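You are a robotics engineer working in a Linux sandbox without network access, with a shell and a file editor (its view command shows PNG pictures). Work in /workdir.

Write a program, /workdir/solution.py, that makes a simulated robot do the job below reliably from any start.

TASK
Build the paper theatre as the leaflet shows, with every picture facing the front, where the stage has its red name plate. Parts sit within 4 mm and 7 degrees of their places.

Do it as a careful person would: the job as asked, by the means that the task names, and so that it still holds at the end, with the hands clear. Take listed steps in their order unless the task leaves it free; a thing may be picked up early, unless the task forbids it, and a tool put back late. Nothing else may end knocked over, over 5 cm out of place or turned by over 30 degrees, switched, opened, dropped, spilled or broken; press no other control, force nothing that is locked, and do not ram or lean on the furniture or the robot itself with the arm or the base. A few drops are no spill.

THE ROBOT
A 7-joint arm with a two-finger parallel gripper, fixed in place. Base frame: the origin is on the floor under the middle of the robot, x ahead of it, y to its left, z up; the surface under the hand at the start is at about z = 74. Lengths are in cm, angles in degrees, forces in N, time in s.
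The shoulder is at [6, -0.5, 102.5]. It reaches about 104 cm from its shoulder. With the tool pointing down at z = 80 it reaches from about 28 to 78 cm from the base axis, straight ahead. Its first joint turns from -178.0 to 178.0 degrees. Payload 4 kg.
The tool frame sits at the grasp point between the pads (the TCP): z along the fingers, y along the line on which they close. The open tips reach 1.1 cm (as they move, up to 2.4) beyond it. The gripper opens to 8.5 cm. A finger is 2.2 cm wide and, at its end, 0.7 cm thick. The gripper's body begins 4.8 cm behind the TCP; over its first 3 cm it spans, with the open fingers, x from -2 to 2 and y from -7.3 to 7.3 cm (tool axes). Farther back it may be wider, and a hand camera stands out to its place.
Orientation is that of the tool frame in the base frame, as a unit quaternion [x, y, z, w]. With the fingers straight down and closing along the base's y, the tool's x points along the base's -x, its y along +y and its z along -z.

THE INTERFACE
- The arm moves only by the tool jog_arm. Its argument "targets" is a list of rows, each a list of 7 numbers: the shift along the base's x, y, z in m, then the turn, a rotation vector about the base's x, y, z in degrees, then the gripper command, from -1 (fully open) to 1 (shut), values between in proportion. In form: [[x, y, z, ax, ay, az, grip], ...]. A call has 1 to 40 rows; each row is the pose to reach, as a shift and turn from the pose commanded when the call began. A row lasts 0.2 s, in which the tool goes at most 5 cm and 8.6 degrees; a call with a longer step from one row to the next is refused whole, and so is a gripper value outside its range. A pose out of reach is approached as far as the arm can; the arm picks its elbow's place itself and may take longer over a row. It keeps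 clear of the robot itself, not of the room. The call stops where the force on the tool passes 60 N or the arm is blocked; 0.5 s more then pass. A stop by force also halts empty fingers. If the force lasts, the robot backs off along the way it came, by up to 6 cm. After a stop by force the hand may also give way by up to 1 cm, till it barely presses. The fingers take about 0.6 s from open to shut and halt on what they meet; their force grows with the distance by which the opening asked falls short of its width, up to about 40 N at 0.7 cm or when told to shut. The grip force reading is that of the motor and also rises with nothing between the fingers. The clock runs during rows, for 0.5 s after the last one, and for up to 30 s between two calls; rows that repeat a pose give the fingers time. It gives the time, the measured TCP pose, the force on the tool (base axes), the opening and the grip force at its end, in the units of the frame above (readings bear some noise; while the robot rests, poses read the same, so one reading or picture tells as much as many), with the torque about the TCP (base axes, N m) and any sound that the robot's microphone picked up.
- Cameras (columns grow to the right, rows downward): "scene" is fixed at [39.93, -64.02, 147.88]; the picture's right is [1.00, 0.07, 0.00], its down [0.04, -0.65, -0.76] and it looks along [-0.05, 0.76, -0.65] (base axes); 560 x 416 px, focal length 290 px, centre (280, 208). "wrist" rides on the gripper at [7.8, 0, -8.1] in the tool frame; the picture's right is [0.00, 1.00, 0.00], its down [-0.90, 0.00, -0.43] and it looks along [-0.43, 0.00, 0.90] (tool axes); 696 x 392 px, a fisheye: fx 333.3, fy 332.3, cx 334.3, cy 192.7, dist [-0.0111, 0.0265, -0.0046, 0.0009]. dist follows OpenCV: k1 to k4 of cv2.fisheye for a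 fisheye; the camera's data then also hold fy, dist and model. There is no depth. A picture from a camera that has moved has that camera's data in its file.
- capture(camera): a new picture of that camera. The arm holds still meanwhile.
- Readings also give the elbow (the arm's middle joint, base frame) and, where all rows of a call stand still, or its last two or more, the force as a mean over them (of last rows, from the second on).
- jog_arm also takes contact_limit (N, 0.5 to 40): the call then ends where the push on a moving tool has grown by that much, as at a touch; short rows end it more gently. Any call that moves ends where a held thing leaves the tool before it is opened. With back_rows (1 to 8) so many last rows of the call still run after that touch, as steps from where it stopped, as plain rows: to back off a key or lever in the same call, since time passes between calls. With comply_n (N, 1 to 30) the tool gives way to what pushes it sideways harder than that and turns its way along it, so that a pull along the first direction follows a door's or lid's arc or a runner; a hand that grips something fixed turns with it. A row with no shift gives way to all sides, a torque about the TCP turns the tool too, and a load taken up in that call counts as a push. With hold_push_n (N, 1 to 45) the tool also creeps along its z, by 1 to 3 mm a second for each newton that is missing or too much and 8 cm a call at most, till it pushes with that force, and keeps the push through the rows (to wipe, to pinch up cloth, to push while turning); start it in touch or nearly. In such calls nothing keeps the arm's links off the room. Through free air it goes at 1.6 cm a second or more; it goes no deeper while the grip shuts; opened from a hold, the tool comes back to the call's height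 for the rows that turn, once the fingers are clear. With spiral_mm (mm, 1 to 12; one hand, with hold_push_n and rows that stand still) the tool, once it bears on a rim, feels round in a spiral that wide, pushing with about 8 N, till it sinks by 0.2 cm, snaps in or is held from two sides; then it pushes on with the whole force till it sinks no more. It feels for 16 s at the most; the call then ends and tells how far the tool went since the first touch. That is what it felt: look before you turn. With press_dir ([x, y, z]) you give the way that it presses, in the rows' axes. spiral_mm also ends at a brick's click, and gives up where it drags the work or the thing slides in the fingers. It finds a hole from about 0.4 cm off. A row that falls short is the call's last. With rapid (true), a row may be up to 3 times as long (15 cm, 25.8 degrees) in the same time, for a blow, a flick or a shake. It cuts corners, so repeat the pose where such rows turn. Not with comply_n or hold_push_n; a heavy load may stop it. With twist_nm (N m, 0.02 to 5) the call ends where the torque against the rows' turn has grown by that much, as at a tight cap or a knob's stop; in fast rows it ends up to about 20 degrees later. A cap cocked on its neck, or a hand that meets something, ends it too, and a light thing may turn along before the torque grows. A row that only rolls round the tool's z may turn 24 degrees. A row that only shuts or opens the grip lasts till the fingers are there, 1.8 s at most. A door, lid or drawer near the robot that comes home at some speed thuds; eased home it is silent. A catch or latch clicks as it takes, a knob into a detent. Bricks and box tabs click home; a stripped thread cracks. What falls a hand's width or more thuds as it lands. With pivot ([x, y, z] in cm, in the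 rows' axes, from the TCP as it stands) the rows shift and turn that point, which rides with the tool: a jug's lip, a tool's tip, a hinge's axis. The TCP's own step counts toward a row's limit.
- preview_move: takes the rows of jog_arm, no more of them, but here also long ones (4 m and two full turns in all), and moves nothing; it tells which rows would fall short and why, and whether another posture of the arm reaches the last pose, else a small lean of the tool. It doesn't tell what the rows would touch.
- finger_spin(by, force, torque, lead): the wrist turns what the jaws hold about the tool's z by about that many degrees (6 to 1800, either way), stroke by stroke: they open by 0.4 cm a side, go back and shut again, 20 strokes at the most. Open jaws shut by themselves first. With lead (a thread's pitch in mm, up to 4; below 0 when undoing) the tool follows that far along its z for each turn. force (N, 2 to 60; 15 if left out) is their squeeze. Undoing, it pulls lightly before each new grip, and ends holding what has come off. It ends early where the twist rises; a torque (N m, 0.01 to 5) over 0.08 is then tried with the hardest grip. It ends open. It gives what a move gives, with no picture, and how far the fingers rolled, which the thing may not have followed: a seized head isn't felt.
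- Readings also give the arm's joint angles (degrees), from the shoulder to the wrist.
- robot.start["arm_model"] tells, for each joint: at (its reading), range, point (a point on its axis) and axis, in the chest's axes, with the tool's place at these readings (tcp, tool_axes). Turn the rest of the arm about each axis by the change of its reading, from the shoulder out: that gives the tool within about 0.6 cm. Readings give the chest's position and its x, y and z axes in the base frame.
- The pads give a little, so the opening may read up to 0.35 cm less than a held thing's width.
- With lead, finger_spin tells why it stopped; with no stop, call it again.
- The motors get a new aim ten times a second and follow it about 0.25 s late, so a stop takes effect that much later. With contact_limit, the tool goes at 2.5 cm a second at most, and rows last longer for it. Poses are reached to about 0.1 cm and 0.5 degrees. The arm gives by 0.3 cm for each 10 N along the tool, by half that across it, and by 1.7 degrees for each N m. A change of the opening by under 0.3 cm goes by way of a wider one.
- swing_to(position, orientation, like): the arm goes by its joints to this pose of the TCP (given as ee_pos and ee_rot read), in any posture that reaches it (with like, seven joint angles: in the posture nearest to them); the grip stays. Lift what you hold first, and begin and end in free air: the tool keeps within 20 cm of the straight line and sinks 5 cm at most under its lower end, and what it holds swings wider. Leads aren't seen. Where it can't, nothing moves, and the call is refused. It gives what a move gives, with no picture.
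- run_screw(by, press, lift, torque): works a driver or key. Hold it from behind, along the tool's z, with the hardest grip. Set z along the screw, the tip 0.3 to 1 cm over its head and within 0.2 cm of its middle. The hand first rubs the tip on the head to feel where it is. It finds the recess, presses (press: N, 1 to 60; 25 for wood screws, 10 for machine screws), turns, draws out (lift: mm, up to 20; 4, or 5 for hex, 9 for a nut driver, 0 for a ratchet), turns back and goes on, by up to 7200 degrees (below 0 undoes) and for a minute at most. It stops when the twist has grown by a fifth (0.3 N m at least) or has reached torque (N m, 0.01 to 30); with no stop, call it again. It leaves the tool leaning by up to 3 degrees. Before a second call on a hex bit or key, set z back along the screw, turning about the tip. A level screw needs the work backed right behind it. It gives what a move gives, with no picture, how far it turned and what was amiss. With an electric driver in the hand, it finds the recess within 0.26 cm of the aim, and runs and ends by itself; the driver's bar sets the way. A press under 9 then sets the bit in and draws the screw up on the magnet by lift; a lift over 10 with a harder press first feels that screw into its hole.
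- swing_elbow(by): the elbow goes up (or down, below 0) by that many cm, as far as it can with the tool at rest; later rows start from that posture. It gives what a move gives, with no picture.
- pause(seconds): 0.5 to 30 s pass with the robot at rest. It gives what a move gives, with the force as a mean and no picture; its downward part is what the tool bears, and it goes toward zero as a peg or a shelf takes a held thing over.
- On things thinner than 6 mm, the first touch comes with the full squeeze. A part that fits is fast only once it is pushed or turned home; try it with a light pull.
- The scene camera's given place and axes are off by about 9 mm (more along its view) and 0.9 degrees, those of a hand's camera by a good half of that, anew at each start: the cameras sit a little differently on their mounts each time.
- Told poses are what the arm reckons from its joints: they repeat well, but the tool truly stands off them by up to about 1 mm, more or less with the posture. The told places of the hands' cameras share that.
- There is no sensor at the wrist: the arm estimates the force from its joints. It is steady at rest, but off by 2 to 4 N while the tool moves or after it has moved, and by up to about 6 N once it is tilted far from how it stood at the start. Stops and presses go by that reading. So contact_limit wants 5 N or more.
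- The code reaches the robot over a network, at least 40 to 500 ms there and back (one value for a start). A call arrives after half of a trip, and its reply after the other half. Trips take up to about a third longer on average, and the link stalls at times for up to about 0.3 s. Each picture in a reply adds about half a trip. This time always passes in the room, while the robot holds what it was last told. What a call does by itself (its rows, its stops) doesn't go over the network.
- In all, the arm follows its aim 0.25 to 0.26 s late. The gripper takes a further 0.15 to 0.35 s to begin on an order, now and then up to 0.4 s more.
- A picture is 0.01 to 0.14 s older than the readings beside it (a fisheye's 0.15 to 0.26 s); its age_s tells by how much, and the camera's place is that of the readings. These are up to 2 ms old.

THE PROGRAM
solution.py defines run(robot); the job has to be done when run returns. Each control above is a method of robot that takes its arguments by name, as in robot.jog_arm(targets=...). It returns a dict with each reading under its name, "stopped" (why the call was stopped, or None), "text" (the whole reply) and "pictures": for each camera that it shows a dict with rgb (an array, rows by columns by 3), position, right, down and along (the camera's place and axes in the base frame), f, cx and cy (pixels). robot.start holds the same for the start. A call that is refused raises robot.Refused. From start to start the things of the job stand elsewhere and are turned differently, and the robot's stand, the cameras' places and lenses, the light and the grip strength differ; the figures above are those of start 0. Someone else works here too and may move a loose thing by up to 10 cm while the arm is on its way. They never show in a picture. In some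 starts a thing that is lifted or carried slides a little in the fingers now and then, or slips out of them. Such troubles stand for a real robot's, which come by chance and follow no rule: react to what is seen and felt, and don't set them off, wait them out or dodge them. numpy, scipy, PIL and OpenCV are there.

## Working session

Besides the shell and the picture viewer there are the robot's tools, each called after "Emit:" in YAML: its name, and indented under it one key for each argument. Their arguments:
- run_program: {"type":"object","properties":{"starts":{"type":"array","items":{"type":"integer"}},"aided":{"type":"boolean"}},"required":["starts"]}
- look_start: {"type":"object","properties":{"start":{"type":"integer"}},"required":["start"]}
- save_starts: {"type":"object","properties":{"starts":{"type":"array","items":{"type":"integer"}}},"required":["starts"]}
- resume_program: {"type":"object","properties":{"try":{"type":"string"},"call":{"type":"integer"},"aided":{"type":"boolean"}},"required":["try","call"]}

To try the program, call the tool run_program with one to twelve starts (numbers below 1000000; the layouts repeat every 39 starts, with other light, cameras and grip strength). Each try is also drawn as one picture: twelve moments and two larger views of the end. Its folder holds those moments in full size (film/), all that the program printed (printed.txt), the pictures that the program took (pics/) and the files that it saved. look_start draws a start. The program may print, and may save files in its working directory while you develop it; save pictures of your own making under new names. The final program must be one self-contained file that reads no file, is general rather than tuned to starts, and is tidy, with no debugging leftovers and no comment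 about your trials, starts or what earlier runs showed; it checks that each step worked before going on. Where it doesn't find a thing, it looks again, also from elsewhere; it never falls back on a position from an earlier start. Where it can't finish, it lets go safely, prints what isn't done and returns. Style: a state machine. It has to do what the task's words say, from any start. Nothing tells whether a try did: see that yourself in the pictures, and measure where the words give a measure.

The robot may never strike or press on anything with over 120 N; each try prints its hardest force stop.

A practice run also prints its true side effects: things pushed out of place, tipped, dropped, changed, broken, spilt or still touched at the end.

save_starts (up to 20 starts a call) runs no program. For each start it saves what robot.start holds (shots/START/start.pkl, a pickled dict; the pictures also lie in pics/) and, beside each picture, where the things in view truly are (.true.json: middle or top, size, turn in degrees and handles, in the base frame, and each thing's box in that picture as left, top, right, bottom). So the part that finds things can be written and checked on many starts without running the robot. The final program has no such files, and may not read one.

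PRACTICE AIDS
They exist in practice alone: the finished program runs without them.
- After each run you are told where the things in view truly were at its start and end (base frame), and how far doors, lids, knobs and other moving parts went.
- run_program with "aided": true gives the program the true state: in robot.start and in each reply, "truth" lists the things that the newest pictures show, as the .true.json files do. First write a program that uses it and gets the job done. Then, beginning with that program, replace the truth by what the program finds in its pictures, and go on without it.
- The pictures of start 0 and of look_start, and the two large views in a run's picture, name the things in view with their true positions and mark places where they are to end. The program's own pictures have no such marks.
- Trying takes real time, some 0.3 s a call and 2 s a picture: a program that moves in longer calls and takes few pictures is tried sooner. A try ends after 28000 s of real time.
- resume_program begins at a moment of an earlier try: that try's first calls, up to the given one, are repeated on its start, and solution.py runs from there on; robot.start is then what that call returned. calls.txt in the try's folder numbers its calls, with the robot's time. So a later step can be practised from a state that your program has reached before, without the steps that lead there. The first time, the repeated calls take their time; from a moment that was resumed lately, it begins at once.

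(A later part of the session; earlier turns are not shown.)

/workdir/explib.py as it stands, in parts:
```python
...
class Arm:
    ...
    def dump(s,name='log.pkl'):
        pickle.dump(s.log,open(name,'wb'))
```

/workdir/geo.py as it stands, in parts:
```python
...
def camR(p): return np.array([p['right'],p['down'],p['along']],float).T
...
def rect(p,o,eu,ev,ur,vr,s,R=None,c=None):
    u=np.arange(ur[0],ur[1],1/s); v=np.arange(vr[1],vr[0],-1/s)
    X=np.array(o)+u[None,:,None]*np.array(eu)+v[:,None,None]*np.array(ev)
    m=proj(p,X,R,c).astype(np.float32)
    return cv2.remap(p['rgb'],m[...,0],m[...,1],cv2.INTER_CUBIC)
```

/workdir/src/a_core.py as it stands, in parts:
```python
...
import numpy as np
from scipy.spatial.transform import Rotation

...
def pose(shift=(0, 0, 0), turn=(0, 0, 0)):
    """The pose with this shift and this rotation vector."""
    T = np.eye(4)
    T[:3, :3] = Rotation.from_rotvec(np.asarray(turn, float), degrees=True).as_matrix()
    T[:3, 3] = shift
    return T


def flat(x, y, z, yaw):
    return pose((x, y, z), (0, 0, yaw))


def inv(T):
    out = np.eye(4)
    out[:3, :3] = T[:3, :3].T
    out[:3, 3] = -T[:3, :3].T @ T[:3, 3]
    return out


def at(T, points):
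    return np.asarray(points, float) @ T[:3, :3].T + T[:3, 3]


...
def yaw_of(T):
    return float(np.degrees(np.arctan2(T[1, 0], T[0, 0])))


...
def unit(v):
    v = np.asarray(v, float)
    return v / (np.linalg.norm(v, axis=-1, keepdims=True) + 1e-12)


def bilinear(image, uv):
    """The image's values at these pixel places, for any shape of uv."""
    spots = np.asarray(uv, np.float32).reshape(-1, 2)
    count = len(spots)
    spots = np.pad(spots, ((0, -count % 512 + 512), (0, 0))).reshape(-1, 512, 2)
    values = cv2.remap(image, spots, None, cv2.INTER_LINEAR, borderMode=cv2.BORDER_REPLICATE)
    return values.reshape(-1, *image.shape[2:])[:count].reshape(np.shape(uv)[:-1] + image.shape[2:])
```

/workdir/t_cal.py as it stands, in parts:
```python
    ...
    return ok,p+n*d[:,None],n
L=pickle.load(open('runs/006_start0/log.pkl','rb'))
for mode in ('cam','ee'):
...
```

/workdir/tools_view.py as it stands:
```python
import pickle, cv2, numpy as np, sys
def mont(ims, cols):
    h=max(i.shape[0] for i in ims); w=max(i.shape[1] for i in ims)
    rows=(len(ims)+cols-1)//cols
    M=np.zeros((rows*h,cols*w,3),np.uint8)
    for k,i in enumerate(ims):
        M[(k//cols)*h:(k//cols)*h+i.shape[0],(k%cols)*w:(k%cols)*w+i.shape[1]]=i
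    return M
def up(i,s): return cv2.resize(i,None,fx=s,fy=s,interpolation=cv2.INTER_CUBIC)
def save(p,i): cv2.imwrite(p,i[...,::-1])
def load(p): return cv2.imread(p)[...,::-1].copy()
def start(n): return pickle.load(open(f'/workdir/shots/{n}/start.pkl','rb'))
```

```bash
cd /workdir; grep -c "^go" runs/008_start0/printed.txt; cat >> tools_view.py <<'EOF'
def grid(im,ur,vr,s,full=False):
    im=im.copy()
    for u in range(int(np.ceil(ur[0])),int(ur[1])+1):
        x=int(round((u-ur[0])*s)); cv2.line(im,(x,0),(x,8),(0,0,255),1); cv2.putText(im,str(u),(x-6,22),0,0.4,(0,0,255),1)
        for v in range(int(np.ceil(vr[0])),int(vr[1])+1):
            if full: cv2.circle(im,(x,int(round((vr[1]-v)*s))),1,(0,0,255),-1)
    for v in range(int(np.ceil(vr[0])),int(vr[1])+1):
        y=int(round((vr[1]-v)*s)); cv2.line(im,(0,y),(8,y),(0,0,255),1); cv2.putText(im,str(v),(10,y+4),0,0.4,(0,0,255),1)
    return im
EOF
cat > t_cards.py <<'EOF'
import sys; sys.path.insert(0,'src')
from a_core import *
from tools_view import *; from geo import *
MOUNT=pose((7.78,0,-8.1)); a=np.arcsin(0.4303)
MOUNT[:3,:3]=np.array([[0,1,0],[-np.cos(a),0,-np.sin(a)],[-np.sin(a),0,np.cos(a)]]).T
M=pose((-0.88,0.195,0.07))@MOUNT@pose(turn=(-0.03,0.05,0.15))
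L=pickle.load(open('runs/008_start0/log.pkl','rb'))
out={};ims={}
for r in L:
    if r['tag'][0]=='held': continue
    p=r['pictures']['wrist']; name=r['tag'][1]
    T=np.eye(4); T[:3,:3]=camR(p); T[:3,3]=p['position']; tool=T@inv(MOUNT); tool[:3,3]=r['state']['ee_pos']; C=tool@M
    if r['tag'][0]=='flat':
        t=[q for q in r['truth'] if q['name']==name and q['tilt']>45][0]; w,_,h=t['size']
        o=np.array(t['centre'])+[-h/2,0,0.1]; eu=[0,-1,0]; ev=[1,0,0]
    else:
        t=[q for q in r['truth'] if 'backdrop' in q['name']][0]; w,_,h=t['size']; a=np.radians(-92.2)
        eu=np.array([np.cos(a),np.sin(a),0]); ev=np.array([0.017,0,1]); o=np.array(t['centre'])-ev*h/2-[0.1,0,0]
    ur=(-np.ceil(w/2+.5),np.ceil(w/2+.5)); vr=(-1,np.ceil(h+.5))
    im=rect(p,o,eu,ev,ur,vr,50,C[:3,:3],C[:3,3]); out[name]=(im,ur,vr); ims[name]=grid(im,ur,vr,50,True)
pickle.dump(out,open('cards_rect.pkl','wb'))
def row(ns):
    h=max(ims[n].shape[0] for n in ns); return np.hstack([np.pad(ims[n],((h-ims[n].shape[0],0),(0,0),(0,0))) for n in ns])
save('v/a.png',row(['fountain figure','armchair figure','flower urn figure','dancer figure','tree wing','column wing']))
save('v/b.png',mont([row(['stage arch']),row(['backdrop']),row(['roof crest']),row(['footlight strip'])],2)[:1130])
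EOF
python3 t_cards.py
```

```text
0
```

View /workdir/v/a.png

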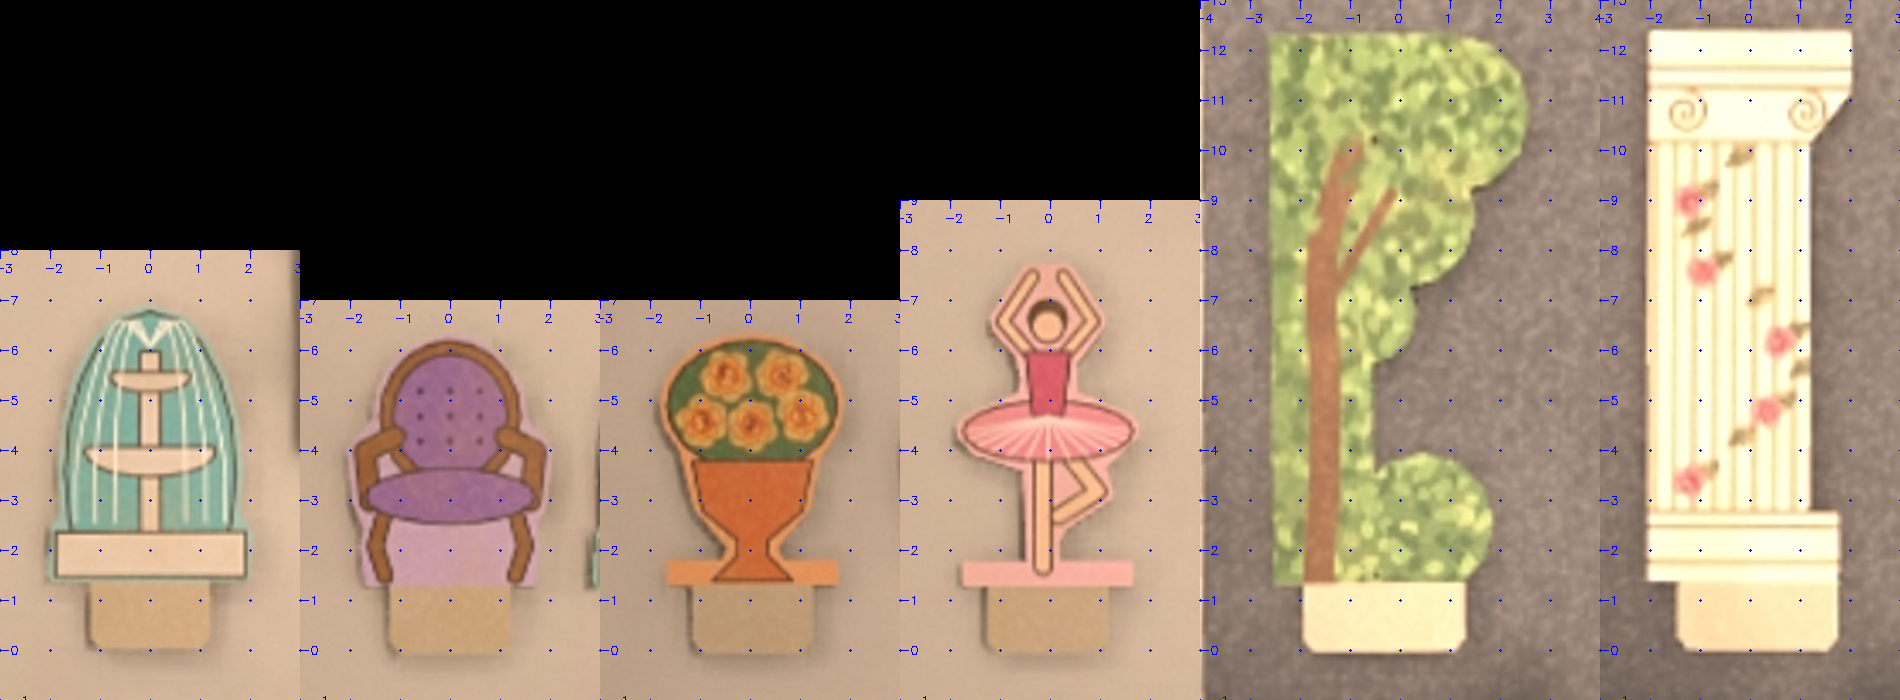

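View /workdir/v/b.png

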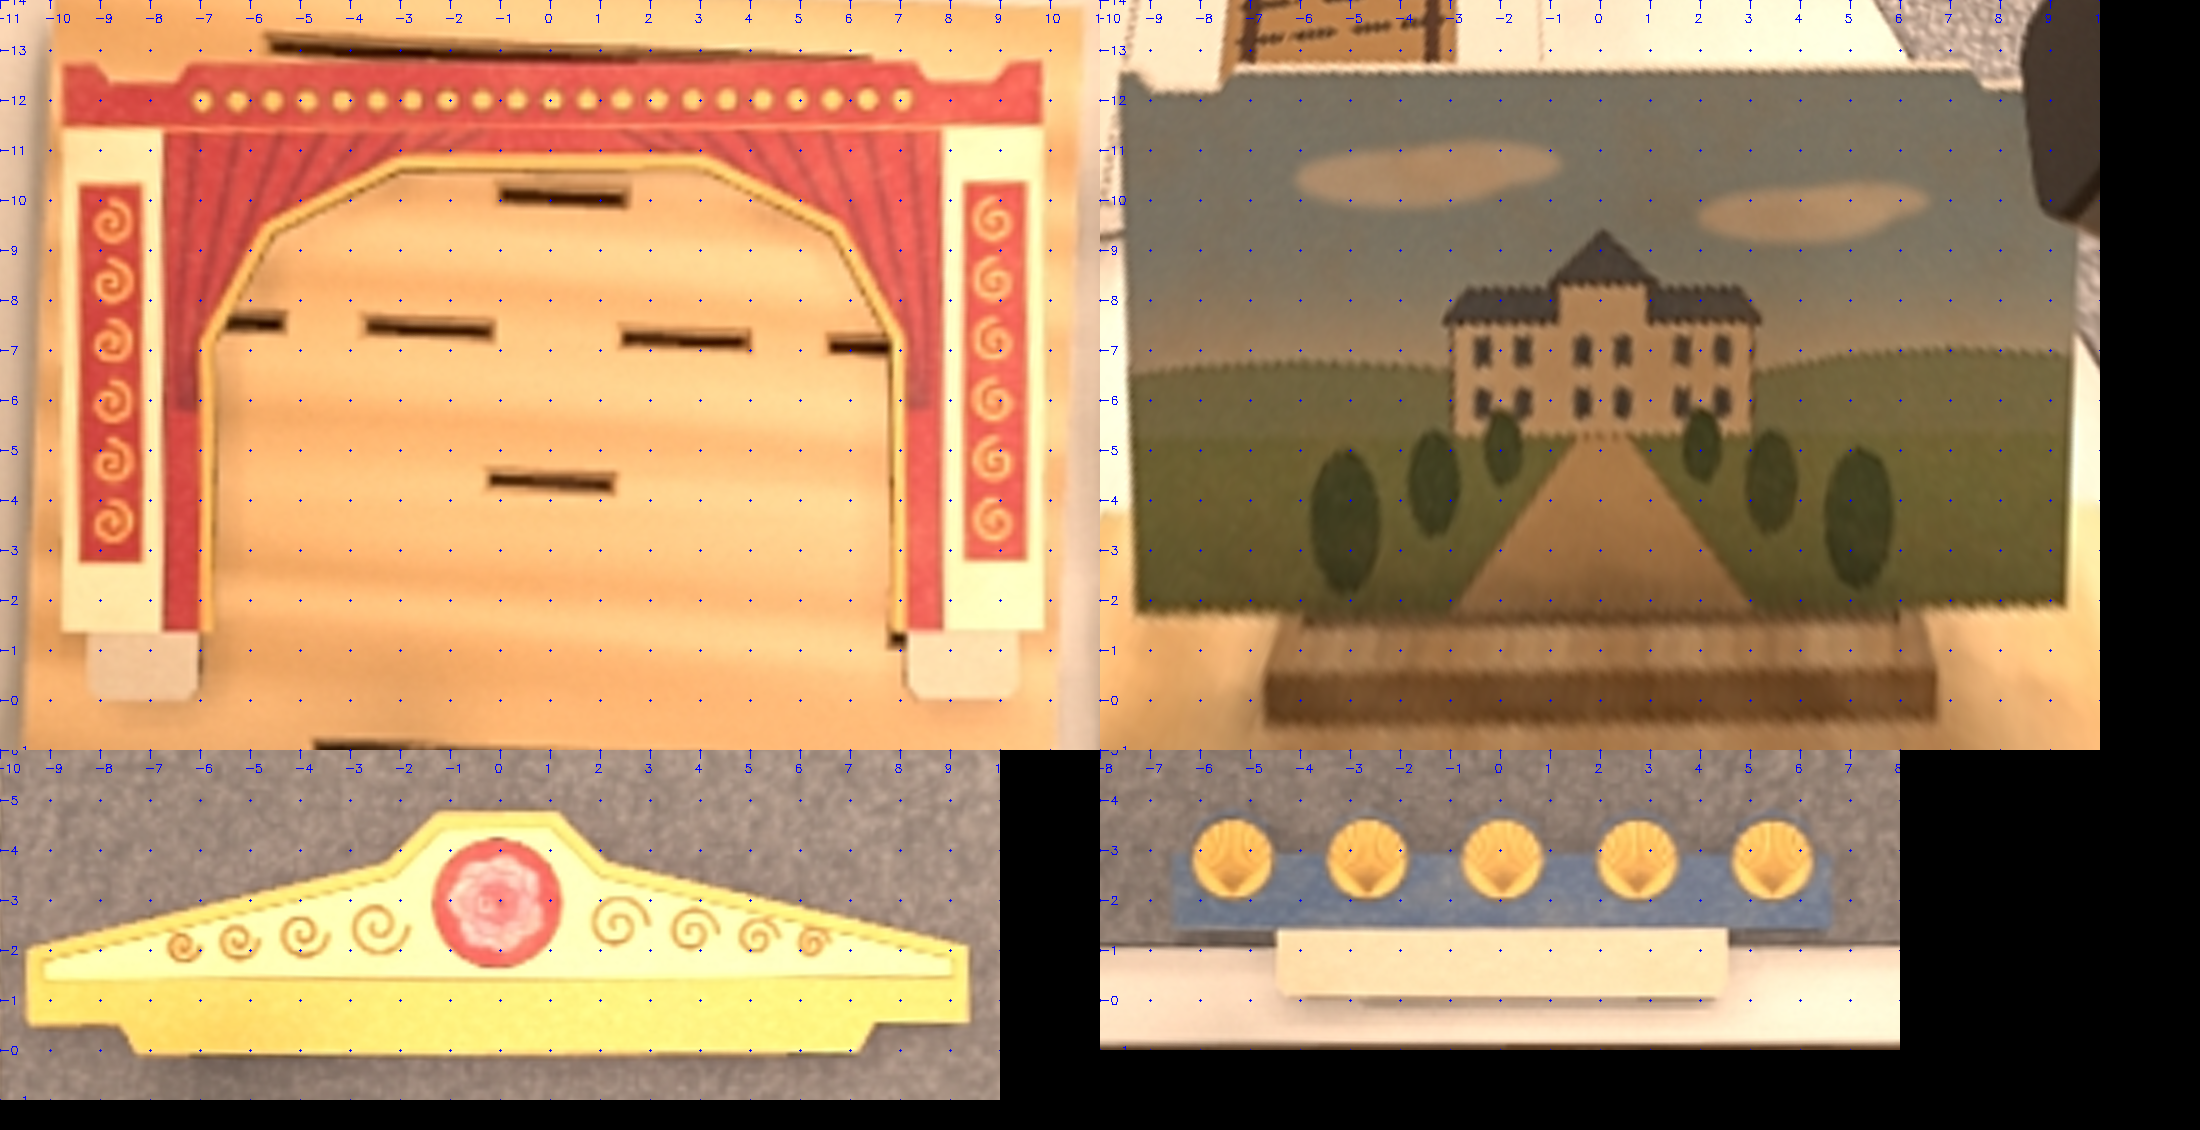

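```bash
cd /workdir
cat > t_hold.py <<'EOF'
exec(open('t_cards.py').read().split("out={}")[0])
D={r['tag']:r for r in L}
def R(tag,c,yaw,z):
    r=D[tag]; p=r['pictures']['wrist']
    T=np.eye(4); T[:3,:3]=camR(p); T[:3,3]=p['position']; tool=T@inv(MOUNT); tool[:3,3]=r['state']['ee_pos']; C=tool@M
    B=flat(*c,z,yaw); return grid(rect(p,B[:3,3],B[:3,0],B[:3,1],(-13,13),(-14,14),30,C[:3,:3],C[:3,3]),(-13,13),(-14,14),30,True)
save('v/a.png',mont([R(('held','roof crest'),(56.65,32.8),-88.9,75.9),R(('held','stage arch'),(55.0,-20.2),-92.2,75.9)],2))
EOF
python3 t_hold.py
```

```text
(no output)
```

View /workdir/v/a.png

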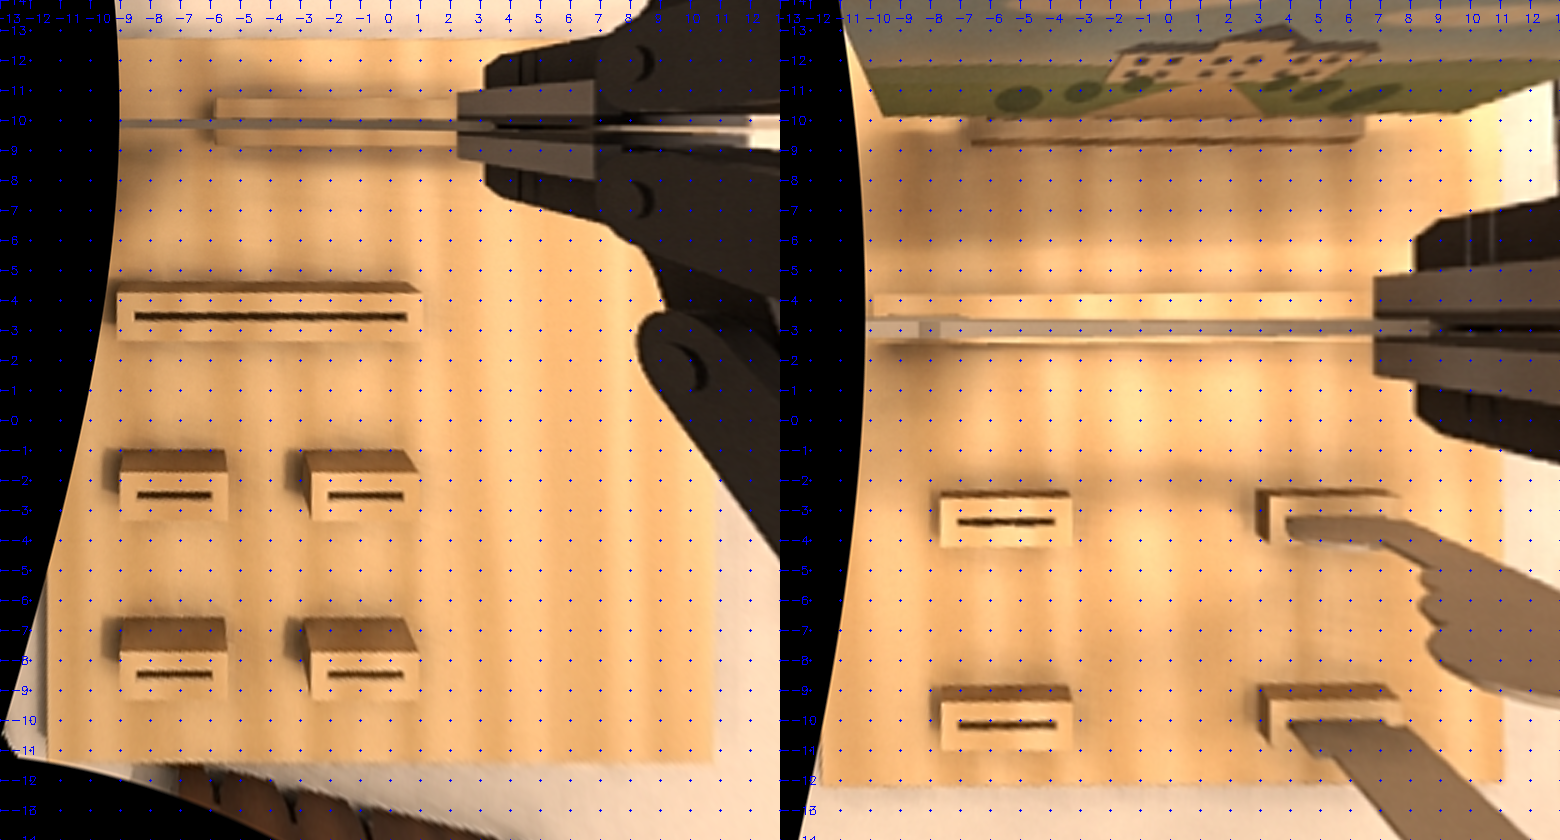

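```bash
cd /workdir; cat > src/b_kit.py <<'EOF'


# ------------------------------------------------------------------ shapes


class Prism:
    """An outline in the x-z plane, drawn out along y and set at `place` in its owner's frame."""

    CELL = 0.05
    RIM = 2.0

    def __init__(self, outline, thickness, place=None):
        outline = np.array(outline, float)
        ahead = np.roll(outline, -1, 0)
        if np.sum(outline[:, 0] * ahead[:, 1] - ahead[:, 0] * outline[:, 1]) < 0:
            outline = outline[::-1]
        self.outline = outline
        self.place = np.eye(4) if place is None else place
        self.low = np.insert(outline.min(0), 1, -thickness / 2)
        self.high = np.insert(outline.max(0), 1, thickness / 2)
        self.field = None if len(outline) == 4 else self._field()

    def _cells(self, xz):
        return (xz - self.low[::2] + self.RIM) / self.CELL

    def _field(self):
        columns, rows = np.ceil(self._cells(self.high[::2] + self.RIM)).astype(int) + 1
        mask = np.zeros((rows, columns), np.uint8)
        cv2.fillPoly(mask, [np.round(self._cells(self.outline) * 16).astype(np.int32)], 1, shift=4)
        outside, inside = (cv2.distanceTransform(m, cv2.DIST_L2, 5) for m in (1 - mask, mask))
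        return (outside - inside) * self.CELL

    def distance(self, points):
        """Signed distance of points, given in the prism's own frame."""
        gaps = np.maximum(self.low - points, points - self.high)
        if self.field is not None:
            beyond = np.linalg.norm(np.maximum(gaps[..., ::2], 0), axis=-1)
            inplane = bilinear(self.field, self._cells(points[..., ::2]))
            gaps = np.stack([np.where(beyond > 0, np.maximum(inplane, beyond), inplane), gaps[..., 1]], -1)
        return np.linalg.norm(np.maximum(gaps, 0), axis=-1) + np.minimum(gaps.max(-1), 0)

    def blocks(self, eye, points, margin):
        """Which of the sight lines from the eye to the points pass through the prism."""
        span = points - eye
        span = np.where(np.abs(span) < 1e-9, 1e-9, span)
        a, b = (self.low - margin - eye) / span, (self.high + margin - eye) / span
        enter = np.maximum(np.minimum(a, b).max(1), 0)
        leave = np.minimum(np.maximum(a, b).min(1), 1 - (0.3 + 2 * margin) / np.linalg.norm(span, axis=1))
        hit = enter < leave
        if self.field is not None and hit.any():
            steps = enter[hit, None] + (leave - enter)[hit, None] * np.linspace(0, 1, 7)
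            probes = eye + steps[..., None] * span[hit, None]
            hit[hit] = (bilinear(self.field, self._cells(probes[..., ::2])) < margin).any(1)
        return hit

    def edges(self, step, faces_only=False):
        """Sample points of the edges, as rows for `line`."""
        rows = []
        corners = np.insert(self.outline, 1, 0, axis=1)
        sides = np.roll(corners, -1, 0) - corners
        normals = unit(np.cross((0, -1, 0), -sides))
        for i, (corner, side, normal) in enumerate(zip(corners, sides, normals)):
            for y in (self.low[1], self.high[1]):
                start, face = corner + (0, y, 0), (0, np.sign(y), 0)
                rows.append(line(start, start + side, step, face, face if faces_only else normal))
            if not faces_only and np.cross(sides[i - 1], side)[1] < 0:
                rows.append(line(corner + (0, self.low[1], 0), corner + (0, self.high[1], 0), step,
                                 normal, normals[i - 1]))
        return shifted(self.place, np.concatenate(rows))


def box(x, y, z):
    """A block that spans these three ranges."""
    outline = [(x[0], z[0]), (x[1], z[0]), (x[1], z[1]), (x[0], z[1])]
    return Prism(outline, abs(y[1] - y[0]), pose((0, (y[0] + y[1]) / 2, 0)))


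def line(start, end, step, face=(0, 0, 1), other_face=(0, 0, 1), groove=False):
    """Samples of an edge.  Each holds its place, its direction, the normals of the two faces
    that meet there, and whether it is a dark groove rather than a step in colour."""
    start, end = np.array(start, float), np.array(end, float)
    count = int(round(np.linalg.norm(end - start) / step))
    rows = np.zeros((count, 5, 3))
    rows[:, 0] = start + (end - start) * (np.arange(count)[:, None] + 0.5) / max(count, 1)
    rows[:, 1], rows[:, 2], rows[:, 3], rows[:, 4] = unit(end - start), face, other_face, groove
    return rows


def shifted(T, edges):
    out = edges.copy()
    out[:, :4] = edges[:, :4] @ T[:3, :3].T
    out[:, 0] += T[:3, 3]
    return out


class Thing:
    """A rigid thing.  It stands in the room, or rides on a carrier (a board, the stage, the hand)."""

    def __init__(self, name, solids, edges):
        self.name, self.solids, self.edges = name, solids, edges
        self.carrier = None
        self.local = None

    @property
    def pose(self):
        if self.local is None or self.carrier is None:
            return self.local
        base = self.carrier.pose
        return None if base is None else base @ self.local

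    def put(self, T, carrier=None):
        self.carrier = carrier
        self.local = T if carrier is None else inv(carrier.pose) @ T

    def placed_solids(self):
        return [(solid, self.pose @ solid.place) for solid in self.solids]


# ------------------------------------------------------------------ the kit
# Stage, boards and cards share their axes: x to the right as seen from the front, y to the
# back, z up.  A card's origin is the middle of its tab's lower edge.  A beam's origin is its
# middle, and its x runs from the end with the crest's slot to the far end.

TABLE_Z = 74.0
STAGE_SIZE = (20.8, 16.8, 2.6)
BOARD_SIZE = (24.0, 26.0, 0.8)
CARD_THICKNESS = 0.2
TAB = 1.4
WING_TOP = 12.4
BEAM_SIZE = (14.2, 1.2, 2.2)
BEAM_NOTCHES = (-5.7, 0.1, 2.9, 5.7)
BEAM_SLOT = -4.3
NOTCH_DEPTH = 0.9
SLOT_DEPTH = 1.0
CREST_TAB = 0.6
BEAM_X, BEAM_Y = 8.2, 1.3
LEAFLET_SIZE = (42.0, 32.8)
LEAFLET_SLOPE = 54.0


def mirrored(half):
    return half + [(-x, z) for x, z in half[::-1] if x]


def tab_side(half_width):
    return [(half_width - 0.25, 0), (half_width, 0.25), (half_width, TAB)]


def tabbed(body, half_width):
    """The outline of a body, given from its right shoulder round to its left one, with its tab."""
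    return tab_side(half_width) + body + [(-x, z) for x, z in tab_side(half_width)[::-1]]


def flipped(outline):
    return [(-x, z) for x, z in outline]


def top_with_beam_seats(half_width):
    return [(half_width, 12.8), (9.15, 12.8), (8.9, WING_TOP), (7.5, WING_TOP), (7.25, 12.8)]


FOUNTAIN = tabbed(mirrored([(2.03, TAB), (2.03, 2.5), (1.9, 2.65), (1.88, 3.9), (1.7, 4.9), (1.35, 5.8),
                            (0.95, 6.45), (0.5, 6.78), (0, 6.88)]), 1.2)
ARMCHAIR = tabbed(mirrored([(1.72, TAB), (1.8, 2.25), (1.72, 2.65), (1.95, 3.15), (2.05, 4.05), (1.9, 4.5),
                            (1.52, 4.7), (1.48, 5.35), (1.2, 5.95), (0.65, 6.3), (0, 6.4)]), 1.2)
URN = tabbed(mirrored([(1.7, TAB), (1.7, 1.88), (0.6, 1.88), (0.5, 2.1), (1.1, 2.65), (1.35, 3.9), (1.7, 4.45),
                       (1.8, 5.05), (1.6, 5.65), (1.1, 6.1), (0.5, 6.3), (0, 6.35)]), 1.2)
DANCER = tabbed([(1.7, TAB), (1.7, 1.88), (0.3, 1.88), (0.3, 2.4), (1.25, 3.1), (1.2, 3.5), (0.95, 3.8)]
                + mirrored([(1.6, 4.05), (1.8, 4.45), (1.55, 4.85), (0.55, 5.15), (0.6, 5.9), (1.15, 6.65),
                            (0.6, 7.65), (0.3, 7.8)])
                + [(-0.45, 3.7), (-0.45, 1.88), (-1.7, 1.88), (-1.7, TAB)], 1.2)
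LAMPS = [(x + 0.92 * np.cos(a), 2.83 + 0.92 * np.sin(a))
         for x in (5.4, 2.7, 0, -2.7, -5.4) for a in np.linspace(0.05, np.pi - 0.05, 6)]
FOOTLIGHTS = tabbed([(6.6, TAB), (6.6, 2.88)] + LAMPS + [(-6.6, 2.88), (-6.6, TAB)], 4.5)
BACKDROP = tabbed(mirrored([(9.5, TAB)] + top_with_beam_seats(9.5)), 6.0)
TREE = tabbed([(1.6, TAB), (2.05, 2.0), (2.2, 2.7), (1.95, 3.4), (1.4, 3.85), (0.7, 3.98), (-0.2, 3.6), (-0.2, 5.8),
               (0.4, 6.1), (0.7, 6.7), (0.65, 7.25), (1.5, 7.7), (1.85, 8.5), (1.8, 9.25), (2.6, 9.75),
               (2.95, 10.7), (2.7, 11.65), (2.1, 12.2), (1.4, WING_TOP), (-2.22, WING_TOP), (-2.22, TAB)], 1.6)
COLUMN = tabbed([(1.62, TAB), (1.62, 2.8), (1.02, 2.8), (1.02, 10.2), (1.82, 11.2), (1.82, WING_TOP),
                 (-2.2, WING_TOP), (-2.2, TAB)], 1.6)
ARCH = mirrored([(3.0, 10.65), (5.5, 9.35), (6.8, 7.1), (6.8, TAB), (7.1, TAB), (7.1, 0.25), (7.35, 0), (9.05, 0),
                 (9.3, 0.25), (9.3, TAB), (9.8, TAB)] + top_with_beam_seats(9.8))
CREST = mirrored([(7.25, 0), (7.58, CREST_TAB), (9.4, CREST_TAB), (9.4, 2.1), (2.2, 3.8), (1.25, 4.8)])

# In the leaflet's order: name, outline, board, place on the board, length of its holder,
# place on the stage, and the middle and length of each of its slots there.
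FIGURES, SCENERY = "figure board", "scenery board"
CARD_TABLE = [
    ("fountain", FOUNTAIN, FIGURES, (-1.0, -8.5), 3.6, (0.0, 4.2), [(0, 2.4)]),
    ("armchair", ARMCHAIR, FIGURES, (-7.4, -8.5), 3.6, (-2.6, 1.4), [(0, 2.4)]),
    ("flower urn", URN, FIGURES, (-1.0, -2.5), 3.6, (2.6, 1.4), [(0, 2.4)]),
    ("dancer", DANCER, FIGURES, (-7.4, -2.5), 3.6, (0.0, -1.6), [(0, 2.4)]),
    ("footlights", FOOTLIGHTS, FIGURES, (-4.2, 3.5), 10.2, (0.0, -7.2), [(0, 9.0)]),
    ("backdrop", BACKDROP, SCENERY, (0.0, 10.2), 13.2, (0.0, 7.0), [(0, 12.0)]),
    ("left tree", TREE, SCENERY, (-5.5, -3.4), 4.4, (-7.2, 4.2), [(0, 3.2)]),
    ("right tree", flipped(TREE), SCENERY, (5.5, -3.4), 4.4, (7.2, 4.2), [(0, 3.2)]),
    ("left column", COLUMN, SCENERY, (-5.5, -10.2), 4.4, (-7.2, 1.4), [(0, 3.2)]),
    ("right column", flipped(COLUMN), SCENERY, (5.5, -10.2), 4.4, (7.2, 1.4), [(0, 3.2)]),
    ("arch", ARCH, SCENERY, (0.0, 3.4), 19.8, (0.0, -4.4), [(-8.2, 2.2), (8.2, 2.2)]),
    ("crest", CREST, FIGURES, (0.0, 10.0), 12.0, (0.0, BEAM_Y + BEAM_SLOT), []),
]
BEAM_Z = STAGE_SIZE[2] - TAB + WING_TOP - NOTCH_DEPTH + BEAM_SIZE[2] / 2


def slab(size):
    return box((-size[0] / 2, size[0] / 2), (-size[1] / 2, size[1] / 2), (0, size[2]))


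def make_card(name, outline, board, rack, holder, seat, slots):
    solid = Prism(outline, CARD_THICKNESS)
    edges = solid.edges(0.45, faces_only=True)
    card = Thing(name, [solid], edges[edges[:, 0, 2] > TAB + 0.05])
    card.board = board
    card.rack = pose((*rack, BOARD_SIZE[2]))
    card.holder = box((rack[0] - holder / 2, rack[0] + holder / 2), (rack[1] - 0.81, rack[1] + 0.81),
                      (BOARD_SIZE[2], BOARD_SIZE[2] + 1.1))
    foot = STAGE_SIZE[2] - TAB if slots else BEAM_Z + BEAM_SIZE[2] / 2 - SLOT_DEPTH - CREST_TAB
    card.seat = pose((*seat, foot))
    floor = STAGE_SIZE[2] - 0.12
    card.grooves = [line((seat[0] + x - length / 2 + 0.2, seat[1], floor),
                         (seat[0] + x + length / 2 - 0.2, seat[1], floor), 0.4, groove=True) for x, length in slots]
    return card


def make_beam(name):
    end, top = BEAM_SIZE[0] / 2, BEAM_SIZE[2] / 2
    outline = [(-end, -top)]
    for x in BEAM_NOTCHES:
        outline += [(x - 0.5, -top), (x - 0.13, 0.5 - top), (x - 0.13, NOTCH_DEPTH - top),
                    (x + 0.13, NOTCH_DEPTH - top), (x + 0.13, 0.5 - top), (x + 0.5, -top)]
    x = BEAM_SLOT
    outline += [(end, -top), (end, top), (x + 0.29, top), (x + 0.13, top - 0.25), (x + 0.13, top - SLOT_DEPTH),
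                (x - 0.13, top - SLOT_DEPTH), (x - 0.13, top - 0.25), (x - 0.29, top), (-end, top)]
    block = box((-end, end), (-BEAM_SIZE[1] / 2, BEAM_SIZE[1] / 2), (-top, top))
    beam = Thing(name, [block], block.edges(0.3))
    beam.profile = Prism(outline, BEAM_SIZE[1])
    return beam


def make_leaflet():
    """The leaflet's origin is the middle of its lower edge, on the table."""
    width, height = LEAFLET_SIZE
    sheet = Prism([(-width / 2, 0), (width / 2, 0), (width / 2, height), (-width / 2, height)], 0.3,
                  pose(turn=(LEAFLET_SLOPE - 90, 0, 0)))
    leaflet = Thing("leaflet", [sheet], sheet.edges(0.8, faces_only=True))
    return leaflet


class World:
    """What the robot believes about the things of the job."""

    def __init__(self):
        self.cards = [make_card(*row) for row in CARD_TABLE]
        self.card = {card.name: card for card in self.cards}
        self.crest = self.card["crest"]
        self.stage = Thing("stage", [slab(STAGE_SIZE)], slab(STAGE_SIZE).edges(0.4))
        self.boards = {}
        for name in (FIGURES, SCENERY):
            own = [card for card in self.cards if card.board == name]
            solids = [slab(BOARD_SIZE)] + [card.holder for card in own]
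            board = self.boards[name] = Thing(name, solids, np.concatenate([s.edges(0.6) for s in solids]))
            for card in own:
                card.board = card.carrier = board
                card.local = card.rack
        self.beams = [make_beam("first beam"), make_beam("second beam")]
        self.leaflet = make_leaflet()
        self.things = [self.stage, *self.boards.values(), *self.cards, *self.beams, self.leaflet]

    def solids(self, but=()):
        return [pair for thing in self.things if thing.pose is not None and thing not in but
                for pair in thing.placed_solids()]

    def riders(self, thing):
        return [other for other in self.things if other.carrier is thing]

    def edges(self, thing):
        """The edges that show where a thing is, in its own frame."""
        rows = [thing.edges]
        if thing is self.stage:
            rows += [groove for card in self.cards if card.carrier is not thing for groove in card.grooves]
        elif thing in self.boards.values():
            rows += [shifted(card.local, card.edges) for card in self.riders(thing) if card in self.cards]
        return np.concatenate(rows)


# ------------------------------------------------------------------ the hand

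FULL_OPENING = 8.53


def tip_reach(opening):
    """How far the finger tips stand beyond the TCP."""
    return 2.4 - 1.3 * (opening / FULL_OPENING) ** 2.2


def hand_blocks(opening, with_wrist=True):
    """The hand as blocks in the tool frame: ranges of x, y and z."""
    half, tip = opening / 2, tip_reach(opening)
    blocks = [((-2.0, 2.0), (-4.0, 4.0), (-9.0, -4.8))]
    for side in (-1, 1):
        for x, y, z in (((-1.1, 1.1), (half, half + 0.7), (tip - 2.0, tip)),
                        ((-1.1, 1.1), (half, half + 1.4), (tip - 4.2, tip - 1.9)),
                        ((-1.8, 1.8), (half, half + 2.6), (tip - 5.6, tip - 4.0)),
                        ((-1.8, 1.8), (half * 0.6, half * 0.7 + 4.4), (tip - 7.2, tip - 5.2)),
                        ((-2.0, 2.0), (3.0, half * 0.25 + 6.2), (-10.0, tip - 6.8))):
            blocks.append((x, sorted((side * y[0], side * y[1])), z))
    if with_wrist:
        blocks += [((-4.2, 4.2), (-4.2, 4.2), (-32.0, -8.0)), ((3.0, 10.0), (-2.0, 2.0), (-12.0, -7.0)),
                   ((3.0, 8.8), (-4.8, 4.8), (-18.0, -13.0)), ((-6.2, -3.0), (-2.0, 2.0), (-13.0, -8.0))]
    return blocks
EOF
cat > src/c_vision.py <<'EOF'


# ------------------------------------------------------------------ seeing


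def told_mount():
    """The wrist camera's nominal pose in the tool frame."""
    T = pose((7.78, 0, -8.1))
    T[:3, :3] = np.array([(0, 1, 0), (-0.90269, 0, -0.4303), (-0.4303, 0, 0.90269)]).T
    return T


def told_tool_axes(picture):
    """The tool's axes as the camera's data give them, which is finer than the readings do."""
    axes = np.array([picture["right"], picture["down"], picture["along"]], float).T
    return Rotation.from_matrix(axes @ told_mount()[:3, :3].T).as_matrix()


class View:
    """A picture of the wrist camera.  `mount` is shared by all views and gets calibrated."""

    def __init__(self, picture, tool, opening, mount):
        self.lens, self.tool, self.mount = picture, tool, mount
        rgb = picture["rgb"].astype(np.float32)
        self.rgb = rgb * (200 / max(np.percentile(rgb.max(2), 85), 30))
        self.hand = [(block, tool @ block.place) for block in
                     (box(*ranges) for ranges in hand_blocks(opening, with_wrist=False))]

    @property
    def camera(self):
        return self.tool @ self.mount

    def project(self, points, camera=None):
        p = at(inv(self.camera if camera is None else camera), points)
        radius = np.hypot(p[..., 0], p[..., 1]) + 1e-9
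        angle = np.minimum(np.arctan2(radius, p[..., 2]), 1.5)
        bent = angle * np.polyval([*np.asarray(self.lens["dist"])[::-1], 1], angle ** 2) / radius
        return np.stack([self.lens["f"] * bent * p[..., 0] + self.lens["cx"],
                         self.lens["fy"] * bent * p[..., 1] + self.lens["cy"]], -1)

    def shows(self, points, solids=(), margin=0.08):
        """Which of these points are in the picture and hidden by neither the hand nor the solids."""
        uv = self.project(points)
        rows, columns = self.rgb.shape[:2]
        seen = (uv > 4).all(1) & (uv < (columns - 5, rows - 5)).all(1)
        seen &= np.hypot(uv[:, 0] - self.lens["cx"], uv[:, 1] - self.lens["cy"]) < 1.04 * self.lens["f"]
        eye = self.camera[:3, 3]
        for group, gap in ((self.hand, 0.25), (solids, margin)):
            for solid, T in group:
                if seen.any():
                    back = inv(T)
                    seen[seen] = ~solid.blocks(at(back, eye), at(back, points[seen]), gap)
        return seen

    def colours(self, points):
        return bilinear(self.rgb, self.project(points))


class Trace:
    """The model edges that one view shows, and how strong an edge the picture has beside each."""

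    STEP = 0.5

    def __init__(self, view, edges, T, solids, reach):
        placed = shifted(T, edges)
        sight = unit(view.camera[:3, 3] - placed[:, 0])
        facing = np.maximum((sight * placed[:, 2]).sum(1), (sight * placed[:, 3]).sum(1)) > 0.12
        keep = facing & (np.abs((sight * placed[:, 1]).sum(1)) < 0.96)
        keep[keep] = view.shows(placed[keep, 0], solids)
        self.view, self.edges, placed = view, edges[keep], placed[keep]
        self.uv = view.project(placed[:, 0])
        along = unit(view.project(placed[:, 0] + 0.01 * placed[:, 1]) - self.uv)
        self.normal = along[:, ::-1] * (-1, 1)
        pad = 8
        offsets = np.arange(-round(reach / self.STEP) - pad, round(reach / self.STEP) + pad + 1) * self.STEP
        spots = self.uv[:, None] + offsets[:, None] * self.normal[:, None]
        profile = sum(bilinear(view.rgb, spots + k * along[:, None]) for k in (-1.5, -0.5, 0.5, 1.5)) / 4
        steps = np.linalg.norm(gaussian_filter1d(profile, 1.4, axis=1, order=1), axis=2)
        grooves = 3 * np.maximum(gaussian_filter1d(profile.mean(2), 3.0, axis=1, order=2), 0)
        self.strength = np.where(self.edges[:, 4, :1] > 0, grooves, steps)[:, pad:-pad]
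        self.offsets = offsets[pad:-pad]

    def peaks(self):
        """For each sample: how far off the picture's edge lies (pixels), and how clear it is (0 to 1)."""
        s = self.strength
        crest = (s[:, 1:-1] >= s[:, :-2]) & (s[:, 1:-1] > s[:, 2:])
        nearness = np.exp(-0.5 * (self.offsets[1:-1] / self.offsets[-1]) ** 2 * 2)
        best = (np.sqrt(s[:, 1:-1]) * crest * nearness).argmax(1)
        row = np.arange(len(s))
        a, b, c = s[row, best], s[row, best + 1], s[row, best + 2]
        offset = self.offsets[best + 1] + np.clip(0.5 * (a - c) / np.minimum(a - 2 * b + c, -1e-6), -1, 1) * self.STEP
        return offset, crest[row, best] * b ** 2 / (b ** 2 + 3.0 ** 2)

    def slide(self, T, camera=None):
        """How far each sample moves across its edge if the thing stood at T (pixels)."""
        return ((self.view.project(at(T, self.edges[:, 0]), camera) - self.uv) * self.normal).sum(1)


def nudged(T, change):
    return T @ pose(change[:3], change[3:])


def robust_step(jacobian, offset, clarity, spread, drift, scale):
    """The change that best explains the offsets, and its covariance.  `spread` is what is
    expected of each unknown beforehand (0 keeps it fixed) and `drift` how far it has gone."""
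    free = spread > 0
    J, prior = jacobian[:, free], 1 / spread[free] ** 2
    change = np.zeros(J.shape[1])
    for width in scale * np.array([2, 1.5, 1, 1, 1]):
        weight = clarity / (1 + ((offset - J @ change) / width) ** 2) ** 2 / 1.0
        information = J.T @ (J * weight[:, None]) + np.diag(prior)
        change = np.linalg.solve(information, J.T @ (weight * offset) - prior * drift[free])
    full, doubt = np.zeros(len(spread)), np.zeros(len(spread))
    full[free], doubt[free] = change, np.sqrt(np.diag(np.linalg.inv(information)))
    return full, doubt


class Fit:
    """A pose found in pictures: `match` is the share of the edges in view that agree with it."""

    def __init__(self, T, match=0.0, count=0, doubt=None):
        self.pose, self.match, self.count = T, match, count
        self.doubt = np.full(6, np.inf) if doubt is None else doubt


FLAT = (1.0, 1.0, 0, 0, 0, 3.0)


def seek(edges, T, views, solids, shift, turn):
    """The pose, within this shift and turn on the table, at which most edges meet the picture's."""
    about = lambda x, y, yaw: pose(T[:3, 3] + (x, y, 0)) @ pose(turn=(0, 0, yaw)) @ pose(-T[:3, 3]) @ T
    pixel = min(np.linalg.norm(view.camera[:3, 3] - T[:3, 3]) for view in views) / views[0].lens["f"]
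    size = np.linalg.norm(edges[:, 0], axis=1).max()
    cell = max(1.5 * pixel, shift / 10)
    grid = np.stack(np.meshgrid(*(np.linspace(-span, span, 2 * int(np.ceil(span / step)) + 1) for span, step in
                                  ((shift, cell), (shift, cell), (turn, np.degrees(1.4 * cell / size))))), -1)
    grid = grid.reshape(-1, 3).astype(np.float32)
    total = np.zeros(len(grid), np.float32)
    for view in views:
        trace = Trace(view, edges[::1 + len(edges) // 900], T, solids, 1.3 * (shift + size * np.radians(turn)) / pixel)
        if not len(trace.uv):
            continue
        score = trace.strength / (trace.strength + 5.0)
        score = maximum_filter1d(score - uniform_filter1d(score, 21, axis=1), int(2 * cell / pixel) | 1, axis=1)
        slopes = np.array([trace.slide(about(*step)) / 0.05 for step in 0.05 * np.eye(3)], np.float32)
        index = np.clip(grid @ slopes / Trace.STEP + score.shape[1] / 2, 0, score.shape[1] - 1).astype(np.int32)
        total += score[np.arange(len(score)), index].sum(1)
    return about(*grid[total.argmax()])


def fit(edges, T, views, solids, spread=FLAT, reaches=(5, 3, 2)):
    """Brings the model's edges onto the pictures', starting from the pose T.
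    `solids` is a function that gives what may hide them while the thing stands at a pose."""
    spread, drift, doubt = np.array(spread, float), np.zeros(6), None
    for reach in reaches:
        traces = [Trace(view, edges, T, solids(T), reach) for view in views]
        traces = [trace for trace in traces if len(trace.uv)]
        if sum(len(trace.uv) for trace in traces) < 8:
            return Fit(T)
        offset, clarity = np.concatenate([trace.peaks() for trace in traces], 1)
        jacobian = np.array([np.concatenate([trace.slide(nudged(T, step)) for trace in traces]) / 0.02
                             for step in 0.02 * np.eye(6)]).T
        change, doubt = robust_step(jacobian, offset, clarity, spread, drift, reach / 2.2)
        T, drift = nudged(T, change), drift + change
    agree = clarity * (np.abs(offset - jacobian @ change) < 1.0)
    return Fit(T, agree.mean(), len(agree), doubt)


def calibrate(mount, edges, T, views, solids):
    """Adjusts the camera's mount, in place, till all views agree on the thing's pose, and gives that."""
    spread, drift = np.array([*FLAT, 1.0, 1.0, 1.0, 0.6, 0.6, 0.6]), np.zeros(12)
    for reach in (8, 6, 4, 3, 2, 2):
        traces = [Trace(view, edges, T, solids(T), reach) for view in views]
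        offset, clarity = np.concatenate([trace.peaks() for trace in traces], 1)
        jacobian = np.array([np.concatenate([trace.slide(nudged(T, step[:6]), nudged(trace.view.camera, step[6:]))
                                             for trace in traces]) / 0.02 for step in 0.02 * np.eye(12)]).T
        change, doubt = robust_step(jacobian, offset, clarity, spread, drift, reach / 2.2)
        T, drift = nudged(T, change[:6]), drift + change
        mount[:] = nudged(mount, change[6:])
    agree = clarity * (np.abs(offset - jacobian @ change) < 1.0)
    return Fit(T, agree.mean(), len(agree), doubt[:6])


class Plan:
    """A view laid flat on a level plane round the foot of the camera, for coarse searches."""

    SCALE = 2.5
    HALF = 62.0

    def __init__(self, view, z, solids=()):
        self.corner = view.camera[:2, 3] - self.HALF
        steps = np.arange(0, 2 * self.HALF, 1 / self.SCALE)
        points = np.stack([*np.meshgrid(self.corner[0] + steps, self.corner[1] + steps),
                           np.full((len(steps),) * 2, z)], -1)
        self.rgb = bilinear(cv2.GaussianBlur(view.rgb, (0, 0), 0.8), view.project(points)) + 4
        coarse = points[::2, ::2]
        seen = view.shows(coarse.reshape(-1, 3), solids).reshape(coarse.shape[:2])
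        self.seen = cv2.resize(seen.astype(np.float32), self.rgb.shape[1::-1], interpolation=cv2.INTER_NEAREST)

    def rectangles(self, feature, size, band, count):
        """Places (score, x, y, yaw) where the feature steps down across all of a rectangle's outline."""
        reach = int((np.hypot(*size) / 2 + band) * self.SCALE) + 1
        x, y = np.meshgrid(*[np.arange(-reach, reach + 1) / self.SCALE] * 2)
        feature = feature.astype(np.float32) * self.seen
        mean = lambda image, kernel: cv2.filter2D(image, -1, kernel / kernel.sum(), borderType=cv2.BORDER_CONSTANT)
        best, best_yaw = np.zeros_like(feature), np.zeros_like(feature)
        for yaw in np.arange(0, 180, 4.0):
            c, s = np.cos(np.radians(yaw)), np.sin(np.radians(yaw))
            gap = np.maximum(np.abs(c * x + s * y) - size[0] / 2, np.abs(c * y - s * x) - size[1] / 2)
            inner, outer = (np.clip((band / 2 - np.abs(gap + side * band / 2)) * self.SCALE + 0.5, 0, 1)
                            .astype(np.float32) for side in (1, -1))
            share = [np.maximum(mean(self.seen, kernel), 1e-3) for kernel in (inner, outer)]
            score = (mean(feature, inner) / share[0] - mean(feature, outer) / share[1])
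            score *= np.clip(np.minimum(*share) * 2 - 0.8, 0, 1)
            best_yaw[score > best] = yaw
            best = np.maximum(best, score)
        found = []
        for _ in range(count):
            row, column = np.unravel_index(best.argmax(), best.shape)
            if best[row, column] <= 0:
                break
            found.append((best[row, column], *(self.corner + np.array([column, row]) / self.SCALE), best_yaw[row, column]))
            cv2.circle(best, (int(column), int(row)), int(3 * self.SCALE), 0, -1)
        return found

    def woodiness(self):
        """High on the yellow wood of stage and boards, low on the table."""
        yellow = np.log(self.rgb[..., :2].mean(2) / self.rgb[..., 2])
        bright = (self.seen > 0) & (self.rgb.mean(2) > 100)
        table = np.percentile(yellow[bright], 20) if bright.any() else 0
        return np.clip((yellow - table) / 0.3, 0, 1) * np.clip(self.rgb[..., 0] / 60 - 0.8, 0, 1)

    def darkness(self):
        """High on narrow things that are darker than what lies round them."""
        red = np.log(self.rgb.mean(2))
        round_about = cv2.morphologyEx(red, cv2.MORPH_CLOSE, cv2.getStructuringElement(cv2.MORPH_ELLIPSE, (13, 13)))
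        return np.clip(round_about - red, 0, 0.9)
EOF
sed -i 's/^from scipy.spatial.transform import Rotation/from scipy.ndimage import gaussian_filter1d, maximum_filter1d, uniform_filter1d\nfrom scipy.spatial.transform import Rotation/' src/a_core.py
cat > dev.py <<'EOF'
import glob, time, json, os
for _f in sorted(glob.glob('/workdir/src/[a-y]_*.py')): exec(compile(open(_f).read(),_f,'exec'))
from tools_view import *
np.set_printoptions(precision=3,suppress=True,linewidth=200)
def view_of(p,state,mount):
    T=pose(state['ee_pos']); T[:3,:3]=told_tool_axes(p); return View(p,T,state['width'],mount)
def draw(view,items,s=2):
    im=up(np.clip(view.rgb,0,255).astype(np.uint8),s)
    for edges,T,solids in items:
        tr=Trace(view,edges,T,solids,2)
        if not len(tr.uv): continue
        o,c=tr.peaks()
        for uv,oo,cc in zip(tr.uv,o,c):
            cv2.circle(im,tuple(int(round(x)) for x in (uv+.5)*s-.5),1,(0,255,0) if abs(oo)<1 and cc>.4 else (255,0,255),-1)
    return im
def truth_of(n):
    T={}
    for c in ('scene','wrist'):
        for t in json.load(open(f'/workdir/shots/{n%39}/pics/000_{c}.true.json'))['things']: T[(t['name'],tuple(t['centre']))]=t
    return list(T.values())
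EOF
cat > t1.py <<'EOF'
from dev import *
L=pickle.load(open('runs/006_start0/log.pkl','rb'))
mount=pose((-0.88,0.195,0.07))@told_mount()@pose(turn=(-0.03,0.05,0.15))
V=[view_of(r['pictures']['wrist'],r['state'],mount) for r in L[:-1]]
W=World(); W.stage.put(flat(57.27,4.56,74,-92.4)); W.boards[FIGURES].put(flat(56.7,32.8,74,-89)); W.boards[SCENERY].put(flat(55.1,-20.2,74,-92))
def solids(th):
    def f(T):
        th.put(T); return W.solids()
    return f
for th in (W.stage,*W.boards.values()):
    t=time.time(); f=fit(W.edges(th),th.pose,V[:9],solids(th)); print(th.name,f.pose[:3,3],yaw_of(f.pose),f.match,f.count,f.doubt,time.time()-t); th.put(f.pose)
ims=[]
for i in (4,17):
    im=draw(V[i],[(W.edges(th),th.pose,W.solids()) for th in (W.stage,*W.boards.values())],1.5)
    for b,T in V[i].hand:
        e=b.edges(0.15); P=at(V[i].tool,e[:,0])
        for uv in V[i].project(P): cv2.circle(im,tuple(int(round(x)) for x in (uv+.5)*1.5-.5),0,(0,255,255),-1)
    ims.append(im)
save('v/a.png',mont(ims,2))
EOF
python3 t1.py
```

```text
stage [57.266  4.563 74.   ] -92.34967085841575 0.8861539929478036 2566 [0.004 0.002 0.    0.    0.    0.022] 0.21640634536743164
figure board [56.629 32.835 74.   ] -89.00368074486828 0.8296197753200466 1721 [0.006 0.005 0.    0.    0.    0.038] 0.18606066703796387
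scenery board [ 55.157 -20.237  74.   ] -91.74655866909548 0.8024618325954436 2482 [0.004 0.004 0.    0.    0.    0.026] 0.26048874855041504
```

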